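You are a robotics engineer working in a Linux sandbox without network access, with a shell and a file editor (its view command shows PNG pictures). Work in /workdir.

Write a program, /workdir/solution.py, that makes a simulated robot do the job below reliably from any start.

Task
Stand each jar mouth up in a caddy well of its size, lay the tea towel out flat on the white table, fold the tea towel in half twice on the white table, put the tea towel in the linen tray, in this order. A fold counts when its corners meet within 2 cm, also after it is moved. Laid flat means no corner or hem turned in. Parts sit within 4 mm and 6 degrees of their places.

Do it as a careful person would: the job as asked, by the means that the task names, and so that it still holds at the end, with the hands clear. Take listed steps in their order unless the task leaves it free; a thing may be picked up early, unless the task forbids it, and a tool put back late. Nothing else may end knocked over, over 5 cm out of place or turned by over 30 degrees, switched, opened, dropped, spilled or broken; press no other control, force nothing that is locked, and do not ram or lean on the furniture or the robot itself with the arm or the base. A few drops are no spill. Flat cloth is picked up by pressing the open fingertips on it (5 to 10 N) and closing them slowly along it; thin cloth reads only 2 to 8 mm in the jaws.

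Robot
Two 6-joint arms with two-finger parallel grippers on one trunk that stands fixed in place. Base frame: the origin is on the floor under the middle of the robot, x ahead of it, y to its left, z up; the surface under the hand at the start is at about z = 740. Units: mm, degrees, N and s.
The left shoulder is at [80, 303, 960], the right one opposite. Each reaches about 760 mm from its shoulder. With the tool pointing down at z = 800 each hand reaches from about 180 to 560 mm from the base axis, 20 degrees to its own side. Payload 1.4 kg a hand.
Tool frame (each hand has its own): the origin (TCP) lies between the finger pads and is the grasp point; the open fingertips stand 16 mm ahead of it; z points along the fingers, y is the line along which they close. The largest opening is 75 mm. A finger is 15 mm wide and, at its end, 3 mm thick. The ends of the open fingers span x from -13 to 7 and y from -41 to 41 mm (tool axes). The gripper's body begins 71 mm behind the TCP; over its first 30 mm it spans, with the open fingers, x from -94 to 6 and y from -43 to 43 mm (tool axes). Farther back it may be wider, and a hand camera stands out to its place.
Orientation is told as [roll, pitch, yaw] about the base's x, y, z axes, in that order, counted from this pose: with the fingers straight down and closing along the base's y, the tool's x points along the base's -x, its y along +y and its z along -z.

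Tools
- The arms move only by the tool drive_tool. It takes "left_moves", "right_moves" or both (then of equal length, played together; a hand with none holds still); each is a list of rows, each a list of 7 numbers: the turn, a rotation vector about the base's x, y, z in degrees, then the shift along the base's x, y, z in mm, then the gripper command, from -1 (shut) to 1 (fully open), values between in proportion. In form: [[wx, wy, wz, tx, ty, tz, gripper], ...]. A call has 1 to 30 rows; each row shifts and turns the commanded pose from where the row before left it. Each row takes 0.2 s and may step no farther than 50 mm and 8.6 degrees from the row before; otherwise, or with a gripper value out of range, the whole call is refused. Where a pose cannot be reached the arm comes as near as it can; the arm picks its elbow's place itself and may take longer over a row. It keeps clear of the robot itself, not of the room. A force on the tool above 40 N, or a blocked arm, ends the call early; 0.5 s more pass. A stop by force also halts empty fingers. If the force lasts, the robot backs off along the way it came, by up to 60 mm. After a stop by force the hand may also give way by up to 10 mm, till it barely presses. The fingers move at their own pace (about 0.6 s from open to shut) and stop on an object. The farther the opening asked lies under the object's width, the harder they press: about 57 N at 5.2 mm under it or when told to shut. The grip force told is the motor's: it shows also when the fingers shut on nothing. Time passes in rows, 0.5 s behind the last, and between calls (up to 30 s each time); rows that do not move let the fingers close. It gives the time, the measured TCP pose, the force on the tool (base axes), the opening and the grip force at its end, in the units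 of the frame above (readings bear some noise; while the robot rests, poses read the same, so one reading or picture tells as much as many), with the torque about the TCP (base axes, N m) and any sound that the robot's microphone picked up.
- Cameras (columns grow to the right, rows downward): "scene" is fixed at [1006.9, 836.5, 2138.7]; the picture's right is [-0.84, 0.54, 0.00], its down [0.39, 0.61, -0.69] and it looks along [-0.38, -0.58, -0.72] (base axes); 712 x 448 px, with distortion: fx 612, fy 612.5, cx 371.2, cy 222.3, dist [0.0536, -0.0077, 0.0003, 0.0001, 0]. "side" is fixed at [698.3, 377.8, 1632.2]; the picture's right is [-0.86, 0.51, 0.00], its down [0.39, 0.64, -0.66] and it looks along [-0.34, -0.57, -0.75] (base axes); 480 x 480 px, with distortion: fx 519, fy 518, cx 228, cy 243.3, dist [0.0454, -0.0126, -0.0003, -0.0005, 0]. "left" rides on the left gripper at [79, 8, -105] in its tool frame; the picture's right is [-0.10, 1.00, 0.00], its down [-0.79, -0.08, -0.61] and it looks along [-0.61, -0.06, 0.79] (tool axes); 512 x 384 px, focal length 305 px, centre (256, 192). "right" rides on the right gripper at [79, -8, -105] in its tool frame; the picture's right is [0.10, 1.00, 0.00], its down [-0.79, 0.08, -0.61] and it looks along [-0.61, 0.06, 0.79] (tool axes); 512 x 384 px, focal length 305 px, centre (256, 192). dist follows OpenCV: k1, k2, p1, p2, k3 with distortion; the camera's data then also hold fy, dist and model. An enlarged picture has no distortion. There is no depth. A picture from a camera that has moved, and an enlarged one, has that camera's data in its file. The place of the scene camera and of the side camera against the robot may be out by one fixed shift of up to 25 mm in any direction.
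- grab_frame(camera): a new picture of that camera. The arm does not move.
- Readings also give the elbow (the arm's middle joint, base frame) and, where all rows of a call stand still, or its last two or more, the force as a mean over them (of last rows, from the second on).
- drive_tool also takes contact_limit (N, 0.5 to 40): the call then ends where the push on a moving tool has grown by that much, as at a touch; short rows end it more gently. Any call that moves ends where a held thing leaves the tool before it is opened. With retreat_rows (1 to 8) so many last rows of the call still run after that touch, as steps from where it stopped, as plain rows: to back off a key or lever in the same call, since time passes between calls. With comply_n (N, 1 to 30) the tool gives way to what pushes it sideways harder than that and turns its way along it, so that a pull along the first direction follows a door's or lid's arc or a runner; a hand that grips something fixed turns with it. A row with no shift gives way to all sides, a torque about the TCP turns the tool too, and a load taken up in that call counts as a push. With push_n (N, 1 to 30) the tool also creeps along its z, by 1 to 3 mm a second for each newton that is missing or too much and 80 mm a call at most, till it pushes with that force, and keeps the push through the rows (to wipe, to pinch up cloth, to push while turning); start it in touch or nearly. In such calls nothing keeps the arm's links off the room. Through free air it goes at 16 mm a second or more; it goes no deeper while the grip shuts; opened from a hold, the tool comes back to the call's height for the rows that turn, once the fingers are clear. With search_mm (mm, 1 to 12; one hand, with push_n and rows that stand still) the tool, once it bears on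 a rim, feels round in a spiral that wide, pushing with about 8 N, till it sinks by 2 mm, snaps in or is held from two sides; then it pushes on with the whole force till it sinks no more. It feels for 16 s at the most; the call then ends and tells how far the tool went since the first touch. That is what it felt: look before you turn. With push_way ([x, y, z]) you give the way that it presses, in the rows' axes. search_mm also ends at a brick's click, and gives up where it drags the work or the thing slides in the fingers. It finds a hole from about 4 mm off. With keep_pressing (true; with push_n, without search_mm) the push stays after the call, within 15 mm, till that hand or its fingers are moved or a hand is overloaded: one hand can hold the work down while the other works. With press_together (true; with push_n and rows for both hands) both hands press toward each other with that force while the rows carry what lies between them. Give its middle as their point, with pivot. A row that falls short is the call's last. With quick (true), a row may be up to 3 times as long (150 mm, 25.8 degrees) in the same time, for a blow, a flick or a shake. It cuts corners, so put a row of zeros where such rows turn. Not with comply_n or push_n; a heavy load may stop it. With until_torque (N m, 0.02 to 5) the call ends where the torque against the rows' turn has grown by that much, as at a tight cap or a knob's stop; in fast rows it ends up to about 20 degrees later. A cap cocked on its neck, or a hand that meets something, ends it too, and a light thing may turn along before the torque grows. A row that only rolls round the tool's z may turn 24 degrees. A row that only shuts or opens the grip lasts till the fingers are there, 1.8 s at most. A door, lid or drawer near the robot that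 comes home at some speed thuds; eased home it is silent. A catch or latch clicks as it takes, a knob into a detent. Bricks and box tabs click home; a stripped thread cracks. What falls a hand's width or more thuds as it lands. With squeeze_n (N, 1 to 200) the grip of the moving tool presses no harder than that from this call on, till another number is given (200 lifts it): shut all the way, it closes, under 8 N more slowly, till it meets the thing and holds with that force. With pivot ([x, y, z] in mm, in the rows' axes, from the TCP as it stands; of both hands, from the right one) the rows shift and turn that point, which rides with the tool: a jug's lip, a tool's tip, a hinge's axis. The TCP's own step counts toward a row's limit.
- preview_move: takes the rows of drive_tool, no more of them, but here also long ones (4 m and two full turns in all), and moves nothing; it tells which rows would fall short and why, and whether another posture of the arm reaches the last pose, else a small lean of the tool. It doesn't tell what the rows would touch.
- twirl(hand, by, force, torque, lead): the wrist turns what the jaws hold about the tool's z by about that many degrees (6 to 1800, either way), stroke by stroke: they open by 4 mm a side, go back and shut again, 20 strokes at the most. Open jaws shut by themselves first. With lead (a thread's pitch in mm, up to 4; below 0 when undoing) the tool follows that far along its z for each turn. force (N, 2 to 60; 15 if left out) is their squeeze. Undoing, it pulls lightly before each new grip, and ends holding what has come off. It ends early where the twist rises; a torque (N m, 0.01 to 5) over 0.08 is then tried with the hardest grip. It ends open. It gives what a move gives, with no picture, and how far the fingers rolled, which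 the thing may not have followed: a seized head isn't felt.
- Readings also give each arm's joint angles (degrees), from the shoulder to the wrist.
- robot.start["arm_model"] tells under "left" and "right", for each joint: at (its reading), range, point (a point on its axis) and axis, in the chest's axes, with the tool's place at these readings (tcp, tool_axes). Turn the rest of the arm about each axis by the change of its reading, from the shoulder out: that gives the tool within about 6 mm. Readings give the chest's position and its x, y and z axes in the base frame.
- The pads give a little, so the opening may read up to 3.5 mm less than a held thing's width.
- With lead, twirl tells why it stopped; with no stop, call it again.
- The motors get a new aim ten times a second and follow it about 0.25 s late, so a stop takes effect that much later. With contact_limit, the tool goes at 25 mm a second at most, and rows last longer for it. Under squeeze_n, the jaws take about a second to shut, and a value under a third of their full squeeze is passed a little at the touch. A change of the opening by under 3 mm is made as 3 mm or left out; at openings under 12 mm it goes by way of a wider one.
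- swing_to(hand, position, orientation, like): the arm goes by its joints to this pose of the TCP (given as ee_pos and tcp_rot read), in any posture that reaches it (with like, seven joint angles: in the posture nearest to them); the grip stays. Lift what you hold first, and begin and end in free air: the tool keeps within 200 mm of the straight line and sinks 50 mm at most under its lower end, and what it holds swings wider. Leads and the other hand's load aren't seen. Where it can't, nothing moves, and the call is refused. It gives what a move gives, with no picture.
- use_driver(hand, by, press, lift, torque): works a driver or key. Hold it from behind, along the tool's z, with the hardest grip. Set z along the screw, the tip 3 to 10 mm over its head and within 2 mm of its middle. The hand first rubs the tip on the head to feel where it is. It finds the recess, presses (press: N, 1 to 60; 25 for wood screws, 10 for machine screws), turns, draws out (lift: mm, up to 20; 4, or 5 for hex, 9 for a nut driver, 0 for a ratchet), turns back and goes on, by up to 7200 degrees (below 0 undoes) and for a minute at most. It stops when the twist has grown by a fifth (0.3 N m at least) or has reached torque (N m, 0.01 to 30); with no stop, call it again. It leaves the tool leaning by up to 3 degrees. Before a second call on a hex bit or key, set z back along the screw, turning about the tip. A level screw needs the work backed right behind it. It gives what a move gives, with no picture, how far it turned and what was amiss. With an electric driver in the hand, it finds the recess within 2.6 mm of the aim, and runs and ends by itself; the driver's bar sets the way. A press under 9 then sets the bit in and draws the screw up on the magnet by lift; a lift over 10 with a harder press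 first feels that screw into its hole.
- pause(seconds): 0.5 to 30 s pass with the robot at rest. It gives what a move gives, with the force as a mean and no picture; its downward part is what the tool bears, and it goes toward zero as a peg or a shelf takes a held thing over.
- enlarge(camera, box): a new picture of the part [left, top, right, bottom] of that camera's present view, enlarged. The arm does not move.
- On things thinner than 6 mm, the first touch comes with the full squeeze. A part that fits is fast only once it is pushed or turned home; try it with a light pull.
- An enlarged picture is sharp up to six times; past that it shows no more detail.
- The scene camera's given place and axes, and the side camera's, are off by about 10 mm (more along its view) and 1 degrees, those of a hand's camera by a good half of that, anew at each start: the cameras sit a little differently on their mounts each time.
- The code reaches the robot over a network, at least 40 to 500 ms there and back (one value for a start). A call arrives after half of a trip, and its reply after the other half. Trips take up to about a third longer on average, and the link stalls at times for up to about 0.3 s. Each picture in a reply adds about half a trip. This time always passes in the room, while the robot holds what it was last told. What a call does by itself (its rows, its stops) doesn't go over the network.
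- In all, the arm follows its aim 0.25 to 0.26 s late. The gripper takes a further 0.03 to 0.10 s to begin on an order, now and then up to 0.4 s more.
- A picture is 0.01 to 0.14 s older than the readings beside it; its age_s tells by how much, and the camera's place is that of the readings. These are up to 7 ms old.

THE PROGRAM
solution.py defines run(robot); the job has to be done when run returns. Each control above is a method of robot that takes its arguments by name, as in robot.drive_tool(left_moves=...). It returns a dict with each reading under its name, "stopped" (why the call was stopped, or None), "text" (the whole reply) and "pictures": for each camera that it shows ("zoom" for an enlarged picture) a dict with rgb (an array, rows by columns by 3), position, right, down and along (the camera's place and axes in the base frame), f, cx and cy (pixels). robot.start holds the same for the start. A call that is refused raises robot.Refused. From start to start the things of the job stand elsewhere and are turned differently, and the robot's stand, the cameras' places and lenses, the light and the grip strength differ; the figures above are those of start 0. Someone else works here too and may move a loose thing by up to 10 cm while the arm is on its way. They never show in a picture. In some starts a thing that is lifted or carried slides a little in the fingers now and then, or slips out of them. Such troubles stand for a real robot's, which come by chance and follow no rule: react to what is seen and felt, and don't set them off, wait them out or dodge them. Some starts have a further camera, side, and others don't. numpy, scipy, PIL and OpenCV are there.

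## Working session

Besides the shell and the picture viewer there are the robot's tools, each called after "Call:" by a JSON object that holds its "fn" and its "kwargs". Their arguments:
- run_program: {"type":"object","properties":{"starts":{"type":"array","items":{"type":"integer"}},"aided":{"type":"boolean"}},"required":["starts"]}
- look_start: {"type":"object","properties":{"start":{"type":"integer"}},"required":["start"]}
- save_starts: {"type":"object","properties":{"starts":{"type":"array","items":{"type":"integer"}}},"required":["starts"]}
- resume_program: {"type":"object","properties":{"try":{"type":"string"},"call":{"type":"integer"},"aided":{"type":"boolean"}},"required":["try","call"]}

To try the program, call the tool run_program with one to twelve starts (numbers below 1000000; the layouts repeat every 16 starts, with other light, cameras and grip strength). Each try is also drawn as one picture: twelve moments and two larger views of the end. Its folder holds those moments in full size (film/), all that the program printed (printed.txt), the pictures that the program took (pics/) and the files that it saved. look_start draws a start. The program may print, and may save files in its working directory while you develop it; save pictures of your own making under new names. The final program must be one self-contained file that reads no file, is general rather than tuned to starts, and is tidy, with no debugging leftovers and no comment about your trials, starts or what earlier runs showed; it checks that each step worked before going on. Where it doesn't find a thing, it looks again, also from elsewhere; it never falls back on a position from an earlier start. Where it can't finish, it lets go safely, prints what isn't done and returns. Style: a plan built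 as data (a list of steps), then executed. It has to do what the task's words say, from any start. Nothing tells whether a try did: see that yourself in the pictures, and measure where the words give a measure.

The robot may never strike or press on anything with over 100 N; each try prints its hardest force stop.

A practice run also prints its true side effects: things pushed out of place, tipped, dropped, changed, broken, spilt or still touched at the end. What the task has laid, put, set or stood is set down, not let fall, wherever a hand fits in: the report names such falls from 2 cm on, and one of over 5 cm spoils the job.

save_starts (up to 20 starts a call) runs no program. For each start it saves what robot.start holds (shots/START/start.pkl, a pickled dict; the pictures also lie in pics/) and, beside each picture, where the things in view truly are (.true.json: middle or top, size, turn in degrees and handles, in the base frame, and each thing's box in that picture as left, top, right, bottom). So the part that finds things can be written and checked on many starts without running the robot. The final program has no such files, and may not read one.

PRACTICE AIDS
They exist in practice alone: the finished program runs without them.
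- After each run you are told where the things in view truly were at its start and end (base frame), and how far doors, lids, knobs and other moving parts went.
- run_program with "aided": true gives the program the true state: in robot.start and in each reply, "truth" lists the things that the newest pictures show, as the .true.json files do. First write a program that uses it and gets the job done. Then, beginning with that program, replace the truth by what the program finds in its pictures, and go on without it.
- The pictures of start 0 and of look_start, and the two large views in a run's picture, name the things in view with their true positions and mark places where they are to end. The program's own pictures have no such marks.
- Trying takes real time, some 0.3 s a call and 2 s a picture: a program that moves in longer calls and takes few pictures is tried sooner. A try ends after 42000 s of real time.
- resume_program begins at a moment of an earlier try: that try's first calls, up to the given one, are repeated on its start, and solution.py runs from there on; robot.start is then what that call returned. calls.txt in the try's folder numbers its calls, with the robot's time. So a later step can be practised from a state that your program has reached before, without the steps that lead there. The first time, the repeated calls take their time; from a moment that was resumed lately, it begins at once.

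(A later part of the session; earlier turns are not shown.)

```bash
cd /workdir
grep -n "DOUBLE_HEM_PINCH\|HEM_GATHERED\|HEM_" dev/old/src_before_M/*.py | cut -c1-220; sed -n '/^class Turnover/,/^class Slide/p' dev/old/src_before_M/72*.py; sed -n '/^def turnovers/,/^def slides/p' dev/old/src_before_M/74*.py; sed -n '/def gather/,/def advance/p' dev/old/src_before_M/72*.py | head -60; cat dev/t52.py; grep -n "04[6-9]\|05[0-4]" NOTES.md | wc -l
```

```text
dev/old/src_before_M/72_towel_haul.py:35:DOUBLE_HEM_PINCH = Pinch(opening=64, lead=32, strictness=12, within=2.5, drop=15, force=6, bulk=2, cant=4.5 * DEG)
dev/old/src_before_M/72_towel_haul.py:297:        haul = (Slide if kind is RESTING_TOUCH else Turnover if kind is DOUBLE_HEM_PINCH else Haul)(station, pulls, kind, *rest)
dev/old/src_before_M/74_towel_steps.py:4:HEM_GATHERED, HEM_GAIN, COMB = 48.0, 22.0, (30.0, 12.0)
dev/old/src_before_M/74_towel_steps.py:176:    options, kind = [], DOUBLE_HEM_PINCH
dev/old/src_before_M/74_towel_steps.py:183:        tracks = [arc_track(start + HEM_GATHERED * way, end - (HEM_GATHERED + HEM_GAIN) * way, kind.drop)
dev/old/src_before_M/74_towel_steps.py:294:        elif haul.kind is DOUBLE_HEM_PINCH:
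dev/old/src_before_M/74_towel_steps.py:326:        self.fold(HALVED, QUARTERED, lambda: turnovers(self.station, self.towel, self.pale, self.creases[0]), TOWEL_WIDTH / 2 - HEM_GATHERED)
class Turnover(Haul):
    """Lays one end of the towel on the other. The first hand has the open corner and sets the place."""

    def press(self, arms, force):
        super().press(arms, force)
        arm = self.pulls[0].arm
        if arm in arms:
            self.miss = at_height(arm.tip - arm.tip_at(self.paths[arm][SUBSTEPS]), 0.0)

    def carry(self):
        pull, way = self.pulls[0], -heading(self.pulls[0].outward[0])
        top, look, last = (TOP + 1) * SUBSTEPS, (TOP + 3) * SUBSTEPS, -2 * SUBSTEPS - 1
        self.advance(2 * SUBSTEPS, top, speed=0.4)
        self.stretch(top, top + SUBSTEPS)
        self.advance(top + SUBSTEPS, look, speed=0.4)
        goal = pull.track[-1] + self.sight(pull.arm, pull.marks[1], 26) + self.miss - 2 * way * (self.miss @ way)
        shift = at_height(goal - pull.arm.tip_at(self.paths[pull.arm][last]), 0.0)
        for arm, path in self.paths.items():
            path[look:] = self.shifted(arm, slice(look, None), shift)
        self.advance(look, last, speed=0.3)
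        self.rig.settle({pull.arm: self.paths[pull.arm][last]}, within=2.5, tries=2)

    def release(self):
        """The fingers open only a little, so that they comb the gathered hem forward as they leave."""
        super().release(opening=24.0)


class Slide(Haul):
def turnovers(station, towel, pale, closed_side):
    """Ways to take one end of the halved towel over onto the other, by its open and its closed corner."""
    options, kind = [], DOUBLE_HEM_PINCH
    for side in np.argsort(side_lengths(towel.corners))[:2]:
        corners = np.roll(towel.corners, -side, axis=0)
        near, far = corners[[[0, 1], [3, 2]]][:, np.argsort(corners[:2] @ closed_side)]
        way = unit((far - near).sum(axis=0))
        inward = left_of(way) * np.sign(left_of(way) @ closed_side)
        insets = np.outer([16, -24], inward)
        tracks = [arc_track(start + HEM_GATHERED * way, end - (HEM_GATHERED + HEM_GAIN) * way, kind.drop)
                  for start, end in zip(near + insets, far + insets)]
        tracks[1][TOP + 1:] += 14 * inward
        mark = Patch(at_height(near[0], CLOTH_Z + 2), np.array([way, inward]), pale)
        marks = [(mark, Patch(at_height(far[0], CLOTH_Z + 2), np.array([-way, inward]), pale, (16, 26))),
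                 (replace(mark, spot=(26, TOWEL_LENGTH / 2 - 65)),)]
        for arms in itertools.permutations(station.arms):
            pulls = [Pull(arm, track, np.full(len(track), bearing(-way)), COMB[0] * way + COMB[1] * UP, its_marks)
                     for arm, track, its_marks in zip(arms, tracks, marks)]
            crossing = np.exp(5 * inward @ unit(arms[0].base - arms[1].base))
            options.append((working_cost(station.room, arms, [track[[0, -1]] for track in tracks]).sum() + crossing, pulls, kind, True))
    return options


def slides(station, towel, reach):
    def gather(self, arms):
        """Closes pressed fingers slowly along the cloth, keeping up the push, and lifts them a little."""
        rig, kind, aims = self.rig, self.kind, {}
        for pull in self.pulls:
            arm, (_, tool) = pull.arm, pull.arm.pose
            line = at_height(tool[:, 1], 0.0) * (tool[:, 1] @ heading(pull.outward[0]))
            canted = arm.reach_tip(arm.tip, tilted(0.6 * kind.cant * line) @ tool)
            inward = arm.shift_tip(canted, -kind.lead * line) - arm.joints
            aims[arm] = arm.aim + np.outer(np.linspace(0.3, 1, 5), inward)
        with suppress(Slip):
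            rig.send({arm: aims[arm] for arm in arms}, np.linspace(kind.opening, LOOSE_HOLD, 5))
        for opening in (LOOSE_HOLD, 0.0):
            for _ in range(3):
                with suppress(Slip):
                    rig.send({arm: aims[arm][[-1, -1]] for arm in arms}, [opening] * 2)
                    break
        with suppress(Slip):
            rig.follow({arm: [arm.shift_tip(arm.joints, 10 * UP)] for arm in arms}, rest=2)

    def pinch(self):
        """Takes up the cloth, trying again and harder where the fingers catch too little."""
        rig, arms, kind = self.rig, list(self.paths), self.kind
        for attempt in range(4):
            self.press(arms, kind.force + 1.5 * attempt)
            self.gather(arms)
            arms = [arm for arm in arms if arm.width < kind.bulk]
            if not arms:
                return
            rig.follow({arm: [self.shifted(arm, SUBSTEPS, NEAR * UP)] for arm in arms}, speed=0.3)
            rig.set_jaws(dict.fromkeys(arms, kind.opening))
        raise Trouble("the fingers do not catch the towel")

    def advance(self, first, last, speed=0.6):
import sys,pickle,time,numpy as np; sys.path.insert(0,'/workdir/dev'); import sol; from sol import *
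from multiprocessing import Pool
sys.modules['__main__'].__dict__.update({k:v for k,v in sol.__dict__.items() if isinstance(v,type)})
np.set_printoptions(precision=1,suppress=True,linewidth=200,legacy='1.25')
st,known=pickle.load(open('/workdir/runs/026_start1/t325.pk','rb'))
class T:
    def __init__(s,x,y,f):
        o=heading(f*DEG); l=left_of(o); s.corners=np.array([x,y,740.])+np.array([96*o-156*l,96*o+156*l,-96*o+156*l,-96*o-156*l]); s.closed=-o
    def pale_way(s): return np.array([1.,1,0])
def job(a):
    t=T(*a); t0=time.time(); opts=sorted(doublings(st,t,t.closed),key=lambda o:o.cost); out=[]
    for o in opts[:3]:
        h=o.make(st,*o.pulls)
        if h.cost<1e3:
            k,p,(pl,pe)=o.pulls; cam=h.arms[0].forward(h.paths[k.arm][6])[1][:,0]; cor=unit(pe.track[0]-k.track[0]); way=unit(at_height(p.track[-1]-p.track[4],0.)); first=left_of(unit(p.track[0]-k.track[0]))
            lead=np.sign(left_of(unit(p.track[-1]-k.track[-1]))@way)*first
            out.append((o.cost+h.cost,'%.0f+%.0f+%.0f %s corner%+.0f cam%+.0f peeled %s way%.0f'%(o.cost,h.hooking.cost,h.cost-h.hooking.cost,k.arm.name[0],cor[0],np.sign(cam@cor),'leads' if lead@cor>0 else 'trails',bearing(way)/DEG)))
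    return a,round(opts[0].cost,1),round(time.time()-t0),[x[1] for x in sorted(out)[:1]]
if __name__=='__main__':
    print(st.room.caddy.place,st.room.tray.place)
    for r in Pool(2).imap(job,[(x,y,f) for x,y in eval(sys.argv[1]) for f in eval(sys.argv[2])]): print(r,flush=True)
10
```

```bash
cd /workdir; ls dev/old; cat dev/old/kit4*.py 2>/dev/null | cut -c1-240 | head -70; cat runs/051_start1/out.txt | dev/c.sh | cut -c1-200 | tail -12
```

```text
kit.py
kit2.py
kit3_a.py
kit4.py
kit5.py
kit5_h6.py
kit5_h7.py
kit5_hookmid.py
kit5_z.py
src_before_M
WIDE_PINCH = Pinch(opening=72, lead=0, strictness=12, within=2.5, drop=6, drag=140, force=8, bulk=2)
NUDGE = Pinch(opening=44, lead=0, strictness=12, within=2, drop=0, force=2)
class Doubling(Haul):
    loop,anchor=36,10*DEG
    def gather(self, arms):
        rig,kind=self.rig,self.kind
        with suppress(Slip):
            rig.send({arm:np.tile(arm.aim,(4,1)) for arm in arms},np.linspace(kind.opening,self.loop,4))
        tell(self.station,'arch',hands(self.station))
        aims={}
        for pull in self.pulls:
            arm,tool=pull.arm,pull.arm.pose[1]
            if arm not in arms: continue
            lead=-at_height(tool[:,1],0.)*np.sign(tool[:,1]@heading(pull.outward[0]))
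            turned=tilted(self.anchor*lead)@tool
            steps=[arm.reach_tip(arm.tip+lead*(self.loop-o)/2+(o/2*np.sin(self.anchor)+1.5)*UP,turned)-arm.joints for o in (self.loop,self.loop,4)]
            aims[arm]=arm.aim+np.array(steps)
        with suppress(Slip): rig.send({a:q[:2] for a,q in aims.items()},[self.loop]*2)
        tell(self.station,'canted',hands(self.station))
        for _ in range(3):
            with suppress(Slip):
                rig.send({a:q[[2,2]] for a,q in aims.items()},[0,0]); break
        tell(self.station,'shut',hands(self.station))
        with suppress(Slip):
            rig.follow({arm: [arm.shift_tip(arm.joints, 10 * UP)] for arm in arms}, rest=2)
def second_folds(station, corners, pale, closed_side, roll=0, leading=None):
    options=[]; sides=side_lengths(corners)
    for side in np.argsort(sides)[:2]:
        first, second, third, fourth = np.roll(corners,-side,0)
        ends = np.array([first+fourth, second+third])/2
        along = unit(ends[1]-ends[0]); across=left_of(along); inwards=np.array([along,-along])
        if leading is not None and across@leading>0: continue
        is_open=inwards@closed_side>0
        grips = ends + 18*inwards + roll*across
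        hem=ends[is_open.argmax()]; inward=inwards[is_open.argmax()]
        marks=[Patch(at_height(hem-4*CHECK*across,CLOTH_Z+2),np.array([across,inward]),pale,(4*CHECK,26 if o else 160)) for o in is_open]
        for option in lays(station, grips, [across]*2, along, (sides[side], sides[side-1]/2-12), WIDE_PINCH, norm(grips[1]-grips[0])+22):
            for pull,mark in zip(option[1],marks): pull.marks=(mark,)
            options.append(option)
    return options
def best_of(C,st,options,enough=3):
    found=[]
    for cost,pulls,kind,*rest in sorted(options,key=lambda o:o[0]):
        h=C(st,pulls,kind,*rest)
        if h.cost<1e3: found.append((cost+h.cost,h))
        if len(found)==enough: break
    h=min(found,key=lambda o:o[0])[1]; say(show_haul(h)); return h
def true_box(st,tw):
    c=corners(st); q=tw.corners.copy()
    for k in range(4):
        d=norm(c-q[k])
        if d.min()<25: q[k]=c[d<25].mean(0); q[k,1]=c[d<25][:,1].min()
    return q
def loc(st,way,label):
    c=tell(st,label); say('    local',local(c,way)); return c
def second_fold(st,h,tw):
    around=surroundings(np.array([p.track[k] for p in h.pulls for k in (0,-1)]),110); way=unit(at_height(sum(p.sweep for p in h.pulls),0.))
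    h.approach(tw); h.pinch()
    top=(TOP+1)*SUBSTEPS; h.advance(2*SUBSTEPS,top); h.stretch(top,top+SUBSTEPS); loc(st,way,'taut')
    h.advance(top+SUBSTEPS,-2*SUBSTEPS-1); st.rig.settle({a:p[-2*SUBSTEPS-1] for a,p in h.paths.items()},within=6,tries=1); say(hands(st)); loc(st,way,'laid'); film(st,around,['left!','right!'],'laid')
    h.release(); c=loc(st,way,'free'); film(st,around,['left!','right!','scene'],'free'); return c,way
def nudge(st,pins,way,stroke,opening=44):
    """pins: arm -> where the holding finger stands; the other finger stands `opening` along way"""
    k=replace(NUDGE,opening=opening); pulls=[Pull(a,np.array([p+opening/2*way]*2),np.full(2,bearing(-way)),10*UP) for a,p in pins.items()]
    h=Haul(st,pulls,k); say('nudge',show_haul(h))
    for a,path in h.paths.items(): a.opening=opening; st.travel(a,path[0],rest=2)
    arms=list(h.paths); h.press(arms,k.force); say(hands(st)); film(st,None,[a.name+'!' for a in arms],'pin')
    aims={a:a.aim+np.outer([0,.5,1,1],a.shift_tip(a.joints,-stroke/2*way)-a.joints) for a in arms}
    with suppress(Slip): st.rig.send(aims,opening-stroke*np.array([0,.5,1,1]))
    say(hands(st)); film(st,None,[a.name+'!' for a in arms],'nudged')
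[16 728s] slide c2.7 gap56 l [554 131]>[335 -9] r [ 417 -105]>[ 595 -123]
[24 756s] slid [[318 -158 1] [320 -166 1] [624 -150 3] [629 -145 1]] [8 7 312 305 307 310] 0.5 756.0 [13.7 0.0 13.7 0.1]
[24 756s] c3.5 gap24 r [ 365 -143]>[ 565 -142] l [358 6]>[557 23]
[31 778s] pressed [-6.3 [0.4 0.7 2.1] 6.8 [0.2 0.1 5.4]]
[35 784s] closed [[-10 -1 9] [-12 -16 14]] [[357 -148 11] [358 -162 12] [621 -150 3] [626 -144 2]] [14 7 269 264 264 269] 0.45 773.0 [4.3 60.0 2.7 47.1]
[39 791s] top 150 148 [[512 -136 78] [513 -150 78] [620 -150 3] [625 -145 2]] [14 7 136 130 132 135] 0.26 839.0 [4.3 60.3 2.7 47.4]
[41 794s] moved [-4. -0. 0] shift [-4. -0. 0]
[44 799s] laid [[-1 1 -3] [ 0 -3 0]] [[561 -133 16] [561 -147 17] [620 -152 3] [624 -147 2]] [14 7 66 59 62 64] 0.23 779.0 [4.3 59.9 2.7 47.5]
[46 800s] open [[565 -137 21] [564 -152 22] [620 -153 3] [624 -148 2]] [15 7 63 58 59 63] 0.24 780.0 [24.2 0.0 23.8 0.1]
[48 805s] released [[622 -147 5] [642 -149 8] [619 -154 2] [624 -148 1]] [20 8 4 25 8 19] 0.27 765.0 [24.2 0.1 23.8 0.1]
[48 805s] way/side [[-4 3 1] [16 0 4] [-9 -4 -2] [-2 2 -3]]
[52 805s] END maxrss 282
```

```bash
cd /workdir; cp -r src dev/old/src_M; cat > /tmp/e.py <<'E'
import sys; sys.path.insert(0,'/workdir/dev'); from ed import *
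sub('72_towel_haul.py',
('''    flips: tuple = (0.0, np.pi)

    def attitude(self, outward, flip, twist, lean, cant):
        wanted = turn_about(2, outward + np.pi / 2 + twist) @ turn_about(0, self.kind.cant) @ turn_about(2, flip)
''','''    flips: tuple = (0.0, np.pi)
    tilt: np.ndarray | float = 0.0
    roll: np.ndarray | float = 0.0

    def attitude(self, outward, tilt, roll, flip, twist, lean, cant):
        wanted = turn_about(2, outward + np.pi / 2 + twist) @ turn_about(0, self.kind.cant + tilt) @ turn_about(2, flip + roll)
'''),
('''        outwards, axes, costs = np.pad(pull.outward, (1, 2), mode="edge"), [np.array(pull.flips), *HAND_ANGLES], []
''','''        wanted = np.pad(np.column_stack(np.broadcast_arrays(pull.outward, pull.tilt, pull.roll)), ((1, 2), (0, 0)), mode="edge")
        axes, costs = [np.array(pull.flips), *HAND_ANGLES], []
'''),
('''        for index, (tip, outward) in enumerate(zip(tips, outwards)):
            joints = arm.reach_tip(tip, pull.attitude(outward, flip, twist, lean, cant))''','''        for index, tip in enumerate(tips):
            joints = arm.reach_tip(tip, pull.attitude(*wanted[index], flip, twist, lean, cant))'''),
('[tips, outwards, angles]','[tips, wanted, angles]'))
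E
python3 /tmp/e.py; cat > dev/kit6.py <<'E'
HOOK.strictness=HOOK.firmness=30
HEM_PINCH = Pinch(opening=64, lead=32, strictness=12, within=2.5, drop=15, force=6, bulk=2, cant=4.5 * DEG)
HOOK_ALONG,HOOK_DEPTH,HEM_ALONG,HEM_GAIN=42.,26.,48.,15.
ARC=np.array([ # share of the way, height, roll, tilt
 [0,0,0,0],[.04,12,8,0],[.16,38,30,4],[.33,72,58,16],[.52,102,88,22],[.70,98,115,17],[.84,72,143,6],[.93,45,168,0],[.99,18,178,0],[1,0,180,0]])
def page_pulls(hook,helper,near,far,closed,pale,mark_z=CLOTH_Z+3):
    """near, far: the open corners; closed: the two closed corners in that order"""
    along=unit(far-near); inward=left_of(along)*np.sign(left_of(along)@(closed[0]-near)); L=norm(far-near); axes=np.array([along,inward,UP]); near=at_height(near,TABLE_Z)
    sense=-np.sign(left_of(along)@inward); flips=(np.pi*(sense<0),); out=bearing(-inward); W=(closed[0]-near)@inward
    mark=Patch(at_height(near,mark_z),axes[:2],pale)
    plough=near+np.array([*[(70,-44,57)]*2,(70,-44,30),(70,42,30),(72,36,28),(72,34,27),(HOOK_ALONG,34,27)])@axes
    peel=near+np.array([(15,52,0),(15,48,12),*[(23,30,55)]*2,(22,30,50),(19,33,35),(17,36,20)])@axes
    hooking=[Pull(hook,HOOK,plough,np.full(7,out),0*UP,replace(mark,spot=(60,26)),flips),Pull(helper,DOUBLE_CORNER_PINCH,peel,np.full(7,out),12*UP-10*along,mark)]
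    share,height,roll,tilt=ARC.T
    t0=near+np.column_stack([HOOK_ALONG+share*(L-2*HOOK_ALONG),HOOK_DEPTH+0*share,14+height])@axes
    t1=near+np.column_stack([HEM_ALONG+share*(L-2*HEM_ALONG-HEM_GAIN),W-24+0*share,np.append(0,np.maximum(.9*height+np.interp(share,[0,.3],[0,HEM_PINCH.drop]),12)[1:])])@axes
    return [Pull(hook,replace(HOOK,opening=14),t0,np.full(len(t0),out),-40*inward+18*UP,Patch(at_height(far,mark_z),np.array([-along,inward]),pale,(26,36)),flips,tilt*DEG,sense*roll*DEG),
            Pull(helper,HEM_PINCH,t1,np.full(len(t1),bearing(-along)),45*along+8*UP,replace(mark,spot=(26,130))),hooking]
class PageTurn(Haul):
    def __init__(h,station,hook,pinch,hooking):
        h.hooking=Haul(station,*hooking); h.cost=h.hooking.cost
        if h.cost<1e3: super().__init__(station,hook,pinch); h.cost+=h.hooking.cost
def page_turns(st,corners,closed_side,pale):
    o=np.argsort(corners@closed_side); out=[]
    for near,far in itertools.permutations(corners[o[:2]]):
        cl=sorted(corners[o[2:]],key=lambda c:norm(c-near))
        for hook,helper in itertools.permutations(st.arms):
            if (hook.base-helper.base)@closed_side<0 and norm(near[:2])<norm(far[:2]): out.append(Option(0,page_pulls(hook,helper,near,far,cl,pale),PageTurn))
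    return out
E
cat > dev/t54.py <<'E'
import sys,pickle,time,numpy as np; sys.path.insert(0,'/workdir/dev'); import sol; from sol import *
from multiprocessing import Pool
sys.modules['__main__'].__dict__.update({k:v for k,v in sol.__dict__.items() if isinstance(v,type)})
np.set_printoptions(precision=1,suppress=True,linewidth=200,legacy='1.25')
exec(open('/workdir/dev/kit6.py').read())
st,known=pickle.load(open('/workdir/runs/026_start1/t325.pk','rb'))
def job(a):
    x,y,f=a; o=heading(f*DEG); l=left_of(o); c=np.array([x,y,740.])+np.array([96*o-156*l,96*o+156*l,-96*o+156*l,-96*o-156*l]); out=[]
    if st.room.open_table(np.linspace(c,np.roll(c,1,0),5)).min()<0: return a,'blocked'
    for op in page_turns(st,c,-o,np.array([1.,1,0])):
        h=op.make(st,*op.pulls); out.append('%s %.0f+%.0f'%(op.pulls[0].arm.name[0],min(h.hooking.cost,9999),min(h.cost-h.hooking.cost,9999)))
    return a,*out
if __name__=='__main__':
    print(st.room.caddy.place,st.room.tray.place)
    R=list(Pool(2).imap(job,[(x,y,f) for x,y in eval(sys.argv[1]) for f in eval(sys.argv[2])])); n=len(eval(sys.argv[2]))
    for i in range(0,len(R),n): print(R[i][0][:2],*['%d: %s |'%(r[0][2],' '.join(r[1:])) for r in R[i:i+n]])
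E
python3 build.py; cd dev; time python3 t54.py "[(x,y) for x in (440,470,500) for y in (0,50,100)]" "[230,240,250,260,270]"
```

```text
2987 lines
[553.7 414.7  -0.3] [ 448.9 -353.2    0. ]
(440, 0) 230: r 9999+nan | 240: r 9999+nan | 250: r 9999+nan | 260: r 1202+0 | 270: r 1178+0 |
(440, 50) 230: r 1066+0 | 240: r 1050+0 | 250: r 1065+0 | 260: r 1118+0 | 270: r 1178+0 |
(440, 100) 230: r 1069+0 | 240: r 1053+0 | 250: r 1050+0 | 260: r 1089+0 | 270: r 1113+0 |
(470, 0) 230: r 46+19 | 240: r 1063+0 | 250: r 1091+0 | 260: r 1168+0 | 270: r 1186+0 |
(470, 50) 230: r 48+13 | 240: r 1037+0 | 250: r 1044+0 | 260: r 1095+0 | 270: r 1114+0 |
(470, 100) 230: r 1048+0 | 240: r 1034+0 | 250: r 1037+0 | 260: r 1080+0 | 270: r 1094+0 |
(500, 0) 230: r 1037+0 | 240: r 1045+0 | 250: r 1083+0 | 260: r 1123+0 | 270: r 1149+0 |
(500, 50) 230: r 1037+0 | 240: r 1032+0 | 250: r 1051+0 | 260: r 1104+0 | 270: r 1121+0 |
(500, 100) 230: r 1036+0 | 240: r 1031+0 | 250: r 1039+0 | 260: r 1081+0 | 270: r 1094+0 |
real	0m20.784s
user	0m36.278s
sys	0m3.393s
```

```bash
cd /workdir/dev; cat > t55.py <<'E'
import sys; sys.argv+=['']; exec(open('t54.py').read().split("def job")[0])
for x,y,f in eval(sys.argv[1]):
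    o=heading(f*DEG); l=left_of(o); c=np.array([x,y,740.])+np.array([96*o-156*l,96*o+156*l,-96*o+156*l,-96*o-156*l])
    op=page_turns(st,c,-o,np.array([1.,1,0]))[0]; print(x,y,f)
    for p,ks in ((op.pulls[2][0],[0,2,3,6]),(op.pulls[0],[0,2,4,6,9])):
        w=np.column_stack(np.broadcast_arrays(p.outward,p.tilt,p.roll))
        for k in ks:
            q=p.arm.reach_tip(p.track[k],p.attitude(*w[k],p.flips[0],0,0,0)); cs,r=p.arm.balls(q,p.kind.opening); fs=st.room.free_space(cs)-r
            print('  ',k,p.track[k].round(),(q/DEG).round(),'slack %.0f clear %.0f free %.0f ball %d own %.0f'%(p.arm.slack(q)/DEG,st.room.clearance(p.arm,q,p.kind.opening),fs.min(),fs.argmin(),p.arm.own_gap(cs,r)))
E
python3 t55.py "[(470,50,240),(490,50,250)]"
```

```text
470 50 240
   0 [326. -28. 797.] [ 47.  31. 163. -71. -11. -97.] slack 2 clear -12 free -12 ball 26 own 75
   2 [326. -28. 770.] [ 47.  42. 161. -80. -11. -97.] slack 4 clear -31 free -31 ball 31 own 83
   3 [369.  46. 770.] [ 51.  42. 142. -62.  -8. -95.] slack 19 clear -10 free -10 ball 31 own 163
   6 [340.  53. 767.] [ 56.  43. 144. -65.  -4. -92.] slack 20 clear -32 free -32 ball 31 own 152
   0 [336.  46. 754.] [ 56.  46. 145. -69.  -4. -92.] slack 16 clear -41 free -41 ball 31 own 149
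   2 [368.  28. 792.] [ 47.  35. 145. -61. -11. -66.] slack 19 clear 8 free 8 ball 31 own 147
   4 [439. -13. 856.] [ 25.  33. 141. -71. -34.  -9.] slack 14 clear 25 free 73 ball 31 own 175
   6 [502. -49. 826.] [ 14.  39. 115. -29. -40.  29.] slack 41 clear 70 free 103 ball 27 own 264
   9 [534. -68. 754.] [ 10.  56. 101. -24. -41.  58.] slack 41 clear 19 free 36 ball 22 own 301
490 50 250
   0 [361. -52. 797.] [  30.   29.  157.  -57.  -33. -114.] slack -0 clear 15 free 15 ball 31 own 101
   2 [361. -52. 770.] [  30.   39.  156.  -65.  -33. -114.] slack -0 clear -3 free -3 ball 31 own 108
   3 [391.  29. 770.] [  40.   42.  140.  -56.  -25. -107.] slack 7 clear 22 free 27 ball 31 own 172
   6 [362.  31. 767.] [  44.   42.  145.  -62.  -22. -104.] slack 9 clear -0 free -0 ball 31 own 152
   0 [359.  23. 754.] [  43.   46.  145.  -66.  -22. -105.] slack 9 clear -5 free -5 ball 31 own 150
   2 [393.  11. 792.] [ 37.  34. 142. -54. -29. -77.] slack 22 clear 42 free 42 ball 31 own 164
   4 [470. -17. 856.] [ 19.  37. 128. -59. -50. -14.] slack 26 clear 25 free 67 ball 27 own 231
   6 [539. -42. 826.] [ 13.  48.  93. -10. -49.  19.] slack 32 clear 70 free 91 ball 27 own 305
   9 [573. -55. 754.] [ 10.  67.  74.   0. -48.  47.] slack 34 clear 19 free 47 ball 24 own 341
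```

```bash
cd /workdir/dev; python3 - <<'E'
s=open('kit6.py').read()
s=s.replace("[0,0,0,0],[.04,12,8,0],[.16,38,30,4],[.33,72,58,16]","[0,0,ROLL0,0],[.04,12,ROLL0+2,0],[.16,38,42,4],[.33,72,62,16]").replace("ARC=np.array","ROLL0=28.\nARC=np.array")
s=s.replace("replace(mark,spot=(60,26)),flips)","replace(mark,spot=(60,26)),flips,0.,sense*ROLL0*DEG)")
open('kit6.py','w').write(s)
E
python3 t54.py "[(x,y) for x in (460,485,510) for y in (0,50,100)]" "[245,255,265,275,285]"; python3 t55.py "[(485,50,265)]"
```

```text
[553.7 414.7  -0.3] [ 448.9 -353.2    0. ]
(460, 0) 245: r 1054+0 | 255: r 1043+0 | 265: r 1077+0 | 275: r 1086+0 | 285: r 1105+0 |
(460, 50) 245: r 1049+0 | 255: r 1041+0 | 265: r 1040+0 | 275: r 1080+0 | 285: r 1096+0 |
(460, 100) 245: r 1049+0 | 255: r 1040+0 | 265: r 1037+0 | 275: r 1045+0 | 285: r 1085+0 |
(485, 0) 245: r 1039+0 | 255: r 1034+0 | 265: r 1045+0 | 275: r 1091+0 | 285: r 1115+0 |
(485, 50) 245: r 1038+0 | 255: r 1037+0 | 265: r 1035+0 | 275: r 1081+0 | 285: r 1096+0 |
(485, 100) 245: r 1035+0 | 255: r 1033+0 | 265: r 1034+0 | 275: r 1077+0 | 285: r 1086+0 |
(510, 0) 245: r 1033+0 | 255: r 1032+0 | 265: r 1065+0 | 275: r 1095+0 | 285: r 1127+0 |
(510, 50) 245: r 1032+0 | 255: r 1032+0 | 265: r 1039+0 | 275: r 1085+0 | 285: r 1104+0 |
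(510, 100) 245: r 1032+0 | 255: r 1033+0 | 265: r 1032+0 | 275: r 1078+0 | 285: r 1090+0 |
485 50 265
   0 [387. -82. 797.] [  16.   25.  141.  -16.  -52. -116.] slack -2 clear 44 free 44 ball 27 own 160
   2 [387. -82. 770.] [  16.   32.  141.  -22.  -52. -116.] slack -2 clear 19 free 19 ball 27 own 164
   3 [395.   4. 770.] [ 30.  37. 134. -33. -44. -99.] slack 15 clear 26 free 83 ball 31 own 197
   6 [366.  -2. 767.] [ 32.  35. 141. -40. -43. -97.] slack 17 clear 23 free 55 ball 31 own 170
   0 [365. -10. 754.] [ 31.  38. 141. -43. -44. -98.] slack 15 clear 22 free 50 ball 31 own 169
   2 [402. -13. 792.] [ 26.  33. 134. -31. -49. -86.] slack 28 clear 35 free 64 ball 27 own 197
   4 [483. -20. 856.] [ 15.  41. 113. -37. -68. -28.] slack 13 clear 25 free 57 ball 27 own 292
   6 [556. -26. 826.] [ 13.  63.  61.  24. -59.  -1.] slack 22 clear 70 free 70 ball 40 own 346
   9 [592. -30. 754.] [ 11.  95.  14.  47. -54.  29.] slack -17 clear 14 free 14 ball 40 own 369
```

```bash
cd /workdir/dev; cat > t56.py <<'E'
import sys; exec(open('t54.py').read().split("def job")[0])
for x,y,f in eval(sys.argv[1]):
    o=heading(f*DEG); l=left_of(o); c=np.array([x,y,740.])+np.array([96*o-156*l,96*o+156*l,-96*o+156*l,-96*o-156*l])
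    op=page_turns(st,c,-o,np.array([1.,1,0]))[0]; print(x,y,f)
    for pulls in (op.pulls[2],op.pulls[:2]):
        h=Haul(st,*pulls); a,b=h.arms; print(' cost',h.cost)
        if len(h.paths)<2 or any(p is None for p in h.paths.values()): continue
        for k in range(0,len(h.paths[a]),SUBSTEPS):
            (ca,ra),(cb,rb)=a.balls(h.paths[a][k],h.pulls[a].kind.opening),b.balls(h.paths[b][k],h.pulls[b].kind.opening); d=norm(ca[:,None]-cb)-ra[:,None]-rb
            print('  ',k//SUBSTEPS,'gap %.0f'%d.min(),np.unravel_index(d.argmin(),d.shape),*['| sl %.0f cl %.0f z%s x%s'%(m.slack(h.paths[m][k])/DEG,st.room.clearance(m,h.paths[m][k],h.pulls[m].kind.opening),m.forward(h.paths[m][k])[1][:,2].round(2)*10,m.forward(h.paths[m][k])[1][:,0].round(2)*10) for m in h.arms])
E
python3 t56.py "[(470,70,258)]"
```

```text
470 70 258
 cost 1034.685153210126
   0 gap 27 (10, 18) | sl 16 cl 69 z[ 1.8  8.3 -5.3] x[ 8.1 -4.3 -4. ] | sl 46 cl 40 z[ 0.1 -2.  -9.8] x[-10.   -0.5  -0. ]
   1 gap 4 (10, 22) | sl 13 cl 48 z[ 1.8  8.3 -5.3] x[ 8.1 -4.3 -4. ] | sl 27 cl 23 z[-1.6  0.9 -9.8] x[-9.7  2.   1.7]
   2 gap 44 (10, 19) | sl 13 cl 48 z[ 1.8  8.3 -5.3] x[ 8.1 -4.3 -4. ] | sl 53 cl 30 z[-0.4 -2.  -9.8] x[-9.8  2.1 -0. ]
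   3 gap 49 (14, 14) | sl 13 cl 26 z[ 1.8  8.3 -5.3] x[ 8.1 -4.3 -4. ] | sl 43 cl 47 z[-0.4 -2.  -9.8] x[-9.8  2.1 -0. ]
   4 gap 3 (19, 15) | sl 27 cl 26 z[ 1.8  8.3 -5.3] x[ 8.1 -4.3 -4. ] | sl 27 cl 7 z[ 2.  -6.8 -7. ] x[-9.7 -0.3 -2.5]
   5 gap 20 (16, 12) | sl 26 cl 24 z[ 1.8  8.3 -5.3] x[ 8.1 -4.3 -4. ] | sl 25 cl 19 z[ 1.2 -8.7 -4.7] x[-9.6  0.2 -2.7]
   6 gap 21 (6, 10) | sl 26 cl 23 z[ 1.8  8.3 -5.3] x[ 8.1 -4.3 -4. ] | sl 25 cl 12 z[ 1.8 -7.4 -6.5] x[-9.2  1.  -3.7]
   7 gap -10 (18, 17) | sl 21 cl 18 z[ 1.8  8.3 -5.3] x[ 8.1 -4.3 -4. ] | sl 49 cl 12 z[ 1.3 -2.3 -9.6] x[-9.7  1.7 -1.7]
   8 gap 21 (6, 10) | sl 21 cl 18 z[ 1.8  8.3 -5.3] x[ 8.1 -4.3 -4. ] | sl 12 cl 18 z[ 2.8 -8.3 -4.8] x[-8.2  0.5 -5.7]
   9 gap 24 (16, 14) | sl 21 cl 53 z[ 1.8  8.3 -5.3] x[ 8.1 -4.3 -4. ] | sl 25 cl 29 z[ 0.6 -8.8 -4.8] x[-7.8  2.6 -5.7]
 cost 2.868758203800928
   0 gap 59 (19, 27) | sl 19 cl 51 z[ 1.8  8.3 -5.3] x[ 8.1 -4.3 -4. ] | sl 18 cl 92 z[  0.8  -0.2 -10. ] x[-2.1 -9.8 -0. ]
   1 gap 59 (19, 27) | sl 20 cl 11 z[ 1.8  8.3 -5.3] x[ 8.1 -4.3 -4. ] | sl 18 cl 22 z[  0.8  -0.2 -10. ] x[-2.1 -9.8 -0. ]
   2 gap 66 (22, 27) | sl 21 cl 25 z[ 1.8  8.3 -5.3] x[ 7.9 -4.4 -4.2] | sl 18 cl 35 z[  0.8  -0.2 -10. ] x[-2.1 -9.8 -0. ]
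   3 gap 62 (19, 27) | sl 25 cl 35 z[ 1.8  8.6 -4.7] x[ 6.6 -4.6 -5.9] | sl 19 cl 65 z[  0.8  -0.2 -10. ] x[-2.1 -9.8 -0. ]
   4 gap 52 (19, 27) | sl 31 cl 45 z[ 2.7  8.7 -4.2] x[ 3.7 -4.9 -7.9] | sl 19 cl 102 z[  0.8  -0.2 -10. ] x[-2.1 -9.8 -0. ]
   5 gap 62 (9, 27) | sl 30 cl 52 z[ 2.   9.2 -3.4] x[-0.4 -3.4 -9.4] | sl 19 cl 105 z[  0.8  -0.2 -10. ] x[-2.1 -9.8 -0. ]
   6 gap 78 (9, 27) | sl 23 cl 42 z[ 2.   9.4 -2.6] x[-4.6 -1.4 -8.8] | sl 20 cl 94 z[  0.8  -0.2 -10. ] x[-2.1 -9.8 -0. ]
   7 gap 85 (23, 27) | sl 28 cl 70 z[ 1.9  8.8 -4.4] x[-8.4 -0.9 -5.4] | sl 19 cl 80 z[  0.8  -0.2 -10. ] x[-2.1 -9.8 -0. ]
   8 gap 89 (21, 27) | sl 32 cl 65 z[ 1.8  8.3 -5.3] x[-9.8  1.  -1.8] | sl 15 cl 68 z[  0.8  -0.2 -10. ] x[-2.1 -9.8 -0. ]
   9 gap 94 (21, 27) | sl 31 cl 38 z[ 1.8  8.3 -5.3] x[-9.8  1.9 -0.3] | sl 8 cl 54 z[  0.8  -0.2 -10. ] x[-2.1 -9.8 -0. ]
   10 gap 96 (21, 27) | sl 31 cl 19 z[ 1.8  8.3 -5.3] x[-9.8  2.1 -0. ] | sl 8 cl 37 z[  0.8  -0.2 -10. ] x[-2.1 -9.8 -0. ]
   11 gap 113 (0, 27) | sl 29 cl 37 z[ 1.8  8.3 -5.3] x[-9.8  2.1 -0. ] | sl 20 cl 37 z[ 3.3 -0.7 -9.4] x[-2.1 -9.8 -0. ]
   12 gap 113 (0, 27) | sl 29 cl 77 z[ 1.8  8.3 -5.3] x[-9.8  2.1 -0. ] | sl 16 cl 74 z[ 3.3 -0.7 -9.4] x[-2.1 -9.8 -0. ]
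```

```bash
cd /workdir/dev; cat > kit6.py <<'E'
HOOK.strictness=HOOK.firmness=30
HEM_PINCH = Pinch(opening=64, lead=32, strictness=12, within=2.5, drop=15, force=6, bulk=2, cant=4.5 * DEG, firmness=4)
HOOK_ALONG,HOOK_DEPTH,HEM_ALONG,HEM_GAIN,ROLL1=38.,24.,48.,15.,155.
ARC=np.array([ # share of the way, height, roll, tilt
 [0,0,0,0],[.04,12,6,0],[.16,38,28,4],[.33,72,56,14],[.52,102,86,20],[.70,98,112,17],[.84,72,134,6],[.93,45,148,0],[.99,20,ROLL1,0],[1,3,ROLL1,0]])
def page_pulls(hook,helper,start,end,closed,pale,mark_z=CLOTH_Z+3):
    """start, end: the open corners; closed: the closed corner at the start"""
    along=unit(end-start); inward=left_of(along)*np.sign(left_of(along)@(closed-start)); L=norm(end-start); axes=np.array([along,inward,UP]); back=axes*[[-1],[1],[1]]; start,end=at_height([start,end],TABLE_Z)
    sense=-np.sign(left_of(along)@inward); flips=(np.pi*(sense<0),); out=bearing(-inward); W=(closed-start)@inward; D=HOOK_DEPTH+10
    mark=Patch(at_height(start,mark_z),axes[:2],pale,(40,40)); base=Patch(at_height(end,mark_z),back[:2],pale)
    plough=end+np.array([*[(70,-50,57)]*2,(70,-44,30),(70,D+6,30),(150,D+2,28),*[(L-HOOK_ALONG,D,27)]*2])@back
    peel=end+np.array([(15,52,0),(15,48,12),*[(23,30,55)]*3,(21,30,45),(18,35,30)])@back
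    hooking=[Pull(hook,HOOK,plough,np.full(7,out),0*UP,None,flips),Pull(helper,DOUBLE_CORNER_PINCH,peel,np.full(7,out),12*UP+10*along,base)]
    share,height,roll,tilt=ARC.T
    t0=start+np.column_stack([HOOK_ALONG+share*(L-2*HOOK_ALONG),HOOK_DEPTH+0*share,14+height])@axes
    t1=start+np.column_stack([HEM_ALONG+share*(L-2*HEM_ALONG-HEM_GAIN),W-24+0*share,np.append(0,np.maximum(.9*height+np.interp(share,[0,.3],[0,HEM_PINCH.drop]),12)[1:])])@axes
    return [Pull(hook,HOOK,t0,np.full(len(t0),out),-40*inward+18*UP,mark,flips,tilt*DEG,sense*roll*DEG),
            Pull(helper,HEM_PINCH,t1,np.full(len(t1),bearing(-along)),45*along+8*UP,replace(mark,spot=(26,130))),hooking]
class PageTurn(Haul):
    def __init__(h,station,hook,pinch,hooking):
        h.hooking=Haul(station,*hooking); h.cost=h.hooking.cost
        if h.cost<1e3: super().__init__(station,hook,pinch); h.cost+=h.hooking.cost
    def run(h,towel):
        (hook,helper),st,rig,g,S=h.arms,h.station,h.rig,h.hooking,SUBSTEPS; pull=h.pulls[hook]; along=pull.mark.hems[0]; T=lambda l,*a:say(l,*a,*state(st))
        mid=at_height(pull.track[4]+70*pull.mark.hems[1],TABLE_Z); at=surroundings(mid,170,100)
        st.park(helper); h.hover([hook]); g.shift(hook,h.sight(hook))
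        g.approach(towel); g.pinch([helper])
        for first,last,speed in ((2,3,.4),(3,6,.2)):
            g.advance(first*S,last*S,speed); rig.settle({hook:g.posture(hook,last)},within=HOOK.within,tries=3)
        T('ploughed',(hook.tip-pull.track[0]).round()); film(st,None,[hook.name+'!'],'ploughed'); s2=h.sight(hook)
        y=hook.pose[1][:,1]
        with suppress(Slip): rig.follow({hook:[g.posture(hook,6,-.3*HOOK.opening*np.sign(y[2])*y)]},speed=.15,opening=4.)
        h.shut({hook:hook.aim}); e=at_height(hook.tip-pull.track[0]-s2,0.); T('clamped',e.round(),grips(h))
        rig.follow({helper:g.paths[helper][6*S:-2*S]},speed=.3); g.release([helper]); rig.follow({helper:[g.posture(helper,0)]},speed=.5,rest=2); s3=g.sight(helper); T('let go'); film(st,None,[helper.name+'!'],'let go')
        h.hover([helper]); h.shift(helper,h.sight(helper)); h.pinch([helper])
        for a in h.arms:
            now=at_height(a.tip-a.tip_at(h.posture(a,2 if a is helper else 1)),0.); goal=s3+(e-2*along*(e@along))*(a is hook); n=len(h.paths[a]); w=np.clip((np.arange(n)-2*S)/(4*S),0,1)[:,None]
            h.paths[a]=a.shift_tip(h.paths[a],(1-w)*now*(a is hook)+w*goal)
        h.advance(2*S,5*S,speed=.4); T('top',round(norm(hook.tip-helper.tip))); film(st,at,['scene','side'],'top')
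        h.advance(5*S,8*S,speed=.4); T('low'); film(st,at,['side',hook.name+'!'],'low')
        h.advance(8*S,-2*S-1,speed=.25); rig.settle({hook:h.posture(hook,-2)},within=2,tries=3); T('laid',(hook.tip-pull.track[-1]).round(),grips(h)); film(st,at,['side'],'laid')
        h.release([helper],24.); T('combed'); st.travel(helper,g.posture(helper,0),rest=2); film(st,None,[helper.name+'!'],'look')
        h.release([hook],14.); c=towel_truth(st,SPY); T('free',local(c,along))
def page_turns(st,corners,closed_side,pale):
    o=np.argsort(corners@closed_side); out=[]
    for start,end in itertools.permutations(corners[o[:2]]):
        cl=min(corners[o[2:]],key=lambda c:norm(c-start))
        for hook,helper in itertools.permutations(st.arms):
            if (hook.base-helper.base)@closed_side<0 and norm(end[:2])<norm(start[:2]): out.append(Option(0,page_pulls(hook,helper,start,end,cl,pale),PageTurn))
    return out
E
python3 t54.py "[(x,y) for x in (440,460,480) for y in (0,40,80)]" "[245,255,265,275,285]"
```

```text
[553.7 414.7  -0.3] [ 448.9 -353.2    0. ]
(440, 0) 245: r 1012+0 | 255: r 15+28 | 265: r 10+14 | 275: r 9+21 | 285: r 12+40 |
(440, 40) 245: r 1011+0 | 255: r 14+26 | 265: r 13+12 | 275: r 9+10 | 285: r 10+21 |
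(440, 80) 245: r 1011+0 | 255: r 14+26 | 265: r 13+10 | 275: r 9+8 | 285: r 10+17 |
(460, 0) 245: r 18+60 | 255: r 12+36 | 265: r 9+20 | 275: r 11+19 | 285: r 13+29 |
(460, 40) 245: r 17+58 | 255: r 12+36 | 265: r 9+19 | 275: r 9+14 | 285: r 12+28 |
(460, 80) 245: r 18+40 | 255: r 12+35 | 265: r 12+11 | 275: r 12+15 | 285: r 15+26 |
(480, 0) 245: r 1011+0 | 255: r 12+54 | 265: r 10+34 | 275: r 13+23 | 285: r 18+37 |
(480, 40) 245: r 1010+0 | 255: r 11+34 | 265: r 12+20 | 275: r 12+20 | 285: r 17+33 |
(480, 80) 245: r 1010+0 | 255: r 11+34 | 265: r 12+20 | 275: r 12+17 | 285: r 16+31 |
```

```bash
cd /workdir/dev; python3 t56.py "[(451,-1,275)]" | tail -14; cd ..; sed -i "s/for f in ('harness','jr','kit3')/for f in ('harness','jr','kit3','kit6')/" build.py; cat > dev/x_r.py <<'E'
def experiment(robot):
    st=take_over(robot,'/workdir/runs/026_start1/t325.pk'); watch_work(st); lenient()
    tw=see_towel(st,np.array([[450.,0]])+square_steps(150,50)[:,:2]); h=best_haul(st,page_turns(st,tw.corners,np.array([0,1.,0]),tw.pale_way()),1); say(show_haul(h))
    h.run(tw); st.park(); c=towel_truth(st,SPY); film(st,surroundings(c.mean(0)+[75,90,0],125),['scene','side'],'free'); film(st,surroundings(c.mean(0),45),['scene'],'end')
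E
python3 build.py x_r.py; cat dev/fake.py | head -40
```

```text
 cost 19.5027243647922
   0 gap 110 (0, 19) | sl 14 cl 56 z[ 1.   8.5 -5.2] x[-9.9  0.6 -0.9] | sl 29 cl 81 z[ 2.  -4.8 -8.5] x[ 0.2  8.7 -4.9]
   1 gap 104 (0, 19) | sl 13 cl 6 z[ 1.   8.5 -5.2] x[-9.9  0.6 -0.9] | sl 8 cl 22 z[ 1.1 -4.9 -8.6] x[-3.3  8.  -5. ]
   2 gap 115 (0, 9) | sl 22 cl 17 z[ 1.   8.6 -5.1] x[-9.8  0.1 -1.8] | sl 19 cl 35 z[-0.2 -5.  -8.6] x[-1.1  8.6 -5. ]
   3 gap 101 (0, 19) | sl 6 cl 38 z[-0.8  8.8 -4.7] x[-8.6 -3.  -4.1] | sl 18 cl 65 z[-0.4 -3.5 -9.4] x[-1.1  9.3 -3.4]
   4 gap 83 (9, 23) | sl 17 cl 32 z[-1.7  8.8 -4.4] x[-5.1 -4.6 -7.2] | sl 13 cl 76 z[-0.6 -1.8 -9.8] x[-1.   9.8 -1.7]
   5 gap 92 (2, 19) | sl 14 cl 35 z[-0.9  9.2 -3.7] x[-0.4 -3.8 -9.2] | sl 17 cl 93 z[-0.6 -1.8 -9.8] x[-1.   9.8 -1.7]
   6 gap 88 (19, 22) | sl 18 cl 43 z[-0.1  9.1 -4.1] x[ 4.  -3.7 -8.4] | sl 24 cl 102 z[-0.6 -1.8 -9.8] x[-1.   9.8 -1.7]
   7 gap 73 (19, 19) | sl 10 cl 59 z[ 0.5  8.4 -5.4] x[ 7.2 -4.1 -5.6] | sl 32 cl 102 z[-0.6 -1.8 -9.8] x[-1.   9.8 -1.7]
   8 gap 63 (16, 19) | sl 8 cl 57 z[ 2.3  7.2 -6.5] x[ 8.4 -4.8 -2.4] | sl 39 cl 78 z[-0.6 -1.8 -9.8] x[-1.   9.8 -1.7]
   9 gap 68 (16, 19) | sl 4 cl 20 z[ 2.5  7.4 -6.2] x[ 8.9 -4.2 -1.6] | sl 44 cl 55 z[-0.6 -1.8 -9.8] x[-1.   9.8 -1.7]
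   10 gap 51 (16, 19) | sl 4 cl 5 z[ 2.5  7.4 -6.2] x[ 8.9 -4.2 -1.6] | sl 36 cl 40 z[ -0.8  -0.1 -10. ] x[-0.9 10.  -0. ]
   11 gap 77 (19, 22) | sl 1 cl 17 z[ 2.9  7.6 -5.8] x[ 8.2 -5.2 -2.6] | sl 40 cl 48 z[ -0.8  -0.1 -10. ] x[-0.9 10.  -0. ]
   12 gap 77 (19, 22) | sl 4 cl 40 z[ 2.9  7.6 -5.8] x[ 8.2 -5.2 -2.6] | sl 27 cl 79 z[ -0.8  -0.1 -10. ] x[-0.9 10.  -0. ]
3183 lines
"""Smoke test: a kinematic stand-in robot that draws only the caddy."""
import sys,os,runpy,pickle,numpy as np,cv2
sys.path.insert(0,'/workdir/dev'); import sol,truth,t14
from scipy.spatial.transform import Rotation
class R:
    class Refused(Exception): pass
    def __init__(s,n):
        s.start=pickle.load(open(f'/workdir/shots/{n}/start.pkl','rb')); s.start['truth']=truth.things(n); s.r={k:v for k,v in s.start.items() if k!='pictures'}
        s.arms={h:sol.Arm(h,s.r) for h in('left','right')}; s.pose={h:a.forward(a.read) for h,a in s.arms.items()}
        if len(sys.argv)>2: s.pose={a.name:a.forward(a.aim) for a in pickle.load(open('/workdir/'+sys.argv[2],'rb'))[0].arms}
        s.room=t14.fake_station(n).room; s.r['text']=''
        c=s.start['truth'][0]; s.cad=sol.Landmark.caddy([*c['centre'][:2],np.radians(c['yaw']+90)])
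    def drive_tool(s,**k):
        for h in s.arms:
            p,R_=s.pose[h]
            for row in k.get(h+'_moves',[]):
                assert np.linalg.norm(row[:3])<=8.6 and np.linalg.norm(row[3:6])<=50,row
                p=p+row[3:6]; R_=sol.from_rotvec(np.radians(row[:3]))@R_; s.r[h+'_width']=(row[6]+1)*37.5; s.r['time']+=.2
            s.r[h+'_width']=max(s.r[h+'_width'],3.2)
            for j in s.room.jars:
                if abs(s.r[h+'_width']-(2*j.kind.radius-14))<.1: s.r[h+'_width']=2*j.kind.radius-1
            s.pose[h]=p,R_; s.r[h+'_ee_pos']=p; s.r[h+'_tcp_rot']=Rotation.from_matrix(R_@np.diag([-1,1,-1])).as_euler('xyz',degrees=True)
        return dict(s.r)
    def enlarge(s,camera,box=None):
        P=dict(s.start['pictures'][camera]); H,W=P['rgb'].shape[:2]; P.pop('dist',0)
        if camera in s.arms:
            p,R_=s.pose[camera]; a,b=sol.CAMERA_MOUNT[camera]; P['position']=p+R_@a; P['right'],P['down'],P['along']=(R_@b).T
        if box:
            z=min(W/(box[2]-box[0]),H/(box[3]-box[1])); P['f']*=z; P['cx']=W/2+(P['cx']-(box[0]+box[2])/2)*z; P['cy']=H/2+(P['cy']-(box[1]+box[3])/2)*z
        im=np.full((H,W,3),120,np.uint8)
        def poly(X,c):
            d=(X-P['position'])@np.array([P['right'],P['down'],P['along']]).T
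            if d[:,2].min()>10: cv2.fillPoly(im,[((d[:,:2]/d[:,2:]*P['f']+[P['cx']-.5,P['cy']-.5])*16).astype(np.int32)],c,cv2.LINE_AA,4)
        def line(X,c,w):
            d=(X-P['position'])@np.array([P['right'],P['down'],P['along']]).T
            if d[:,2].min()>10: cv2.polylines(im,[((d[:,:2]/d[:,2:]*P['f']+[P['cx']-.5,P['cy']-.5])*16).astype(np.int32)],True,c,max(1,int(w*P['f']/d[:,2].mean())),cv2.LINE_AA,4)
        for u in np.linspace(-465,465,7)[:-1]:
            for v in np.linspace(-290,290,5)[:-1]: poly(s.room.table.to_room(np.array([[u,v,740],[u+155,v,740],[u+155,v+145,740],[u,v+145,740]])),(210,210,210))
        line(s.room.tray.corners-[0,0,10],(60,60,60),12)
        TW=sol.Landmark([*(s.room.table.middle[:2]-[80,-60]),1.6],np.array([150.,190]),741,[]); poly(TW.corners,(80,105,140))
```

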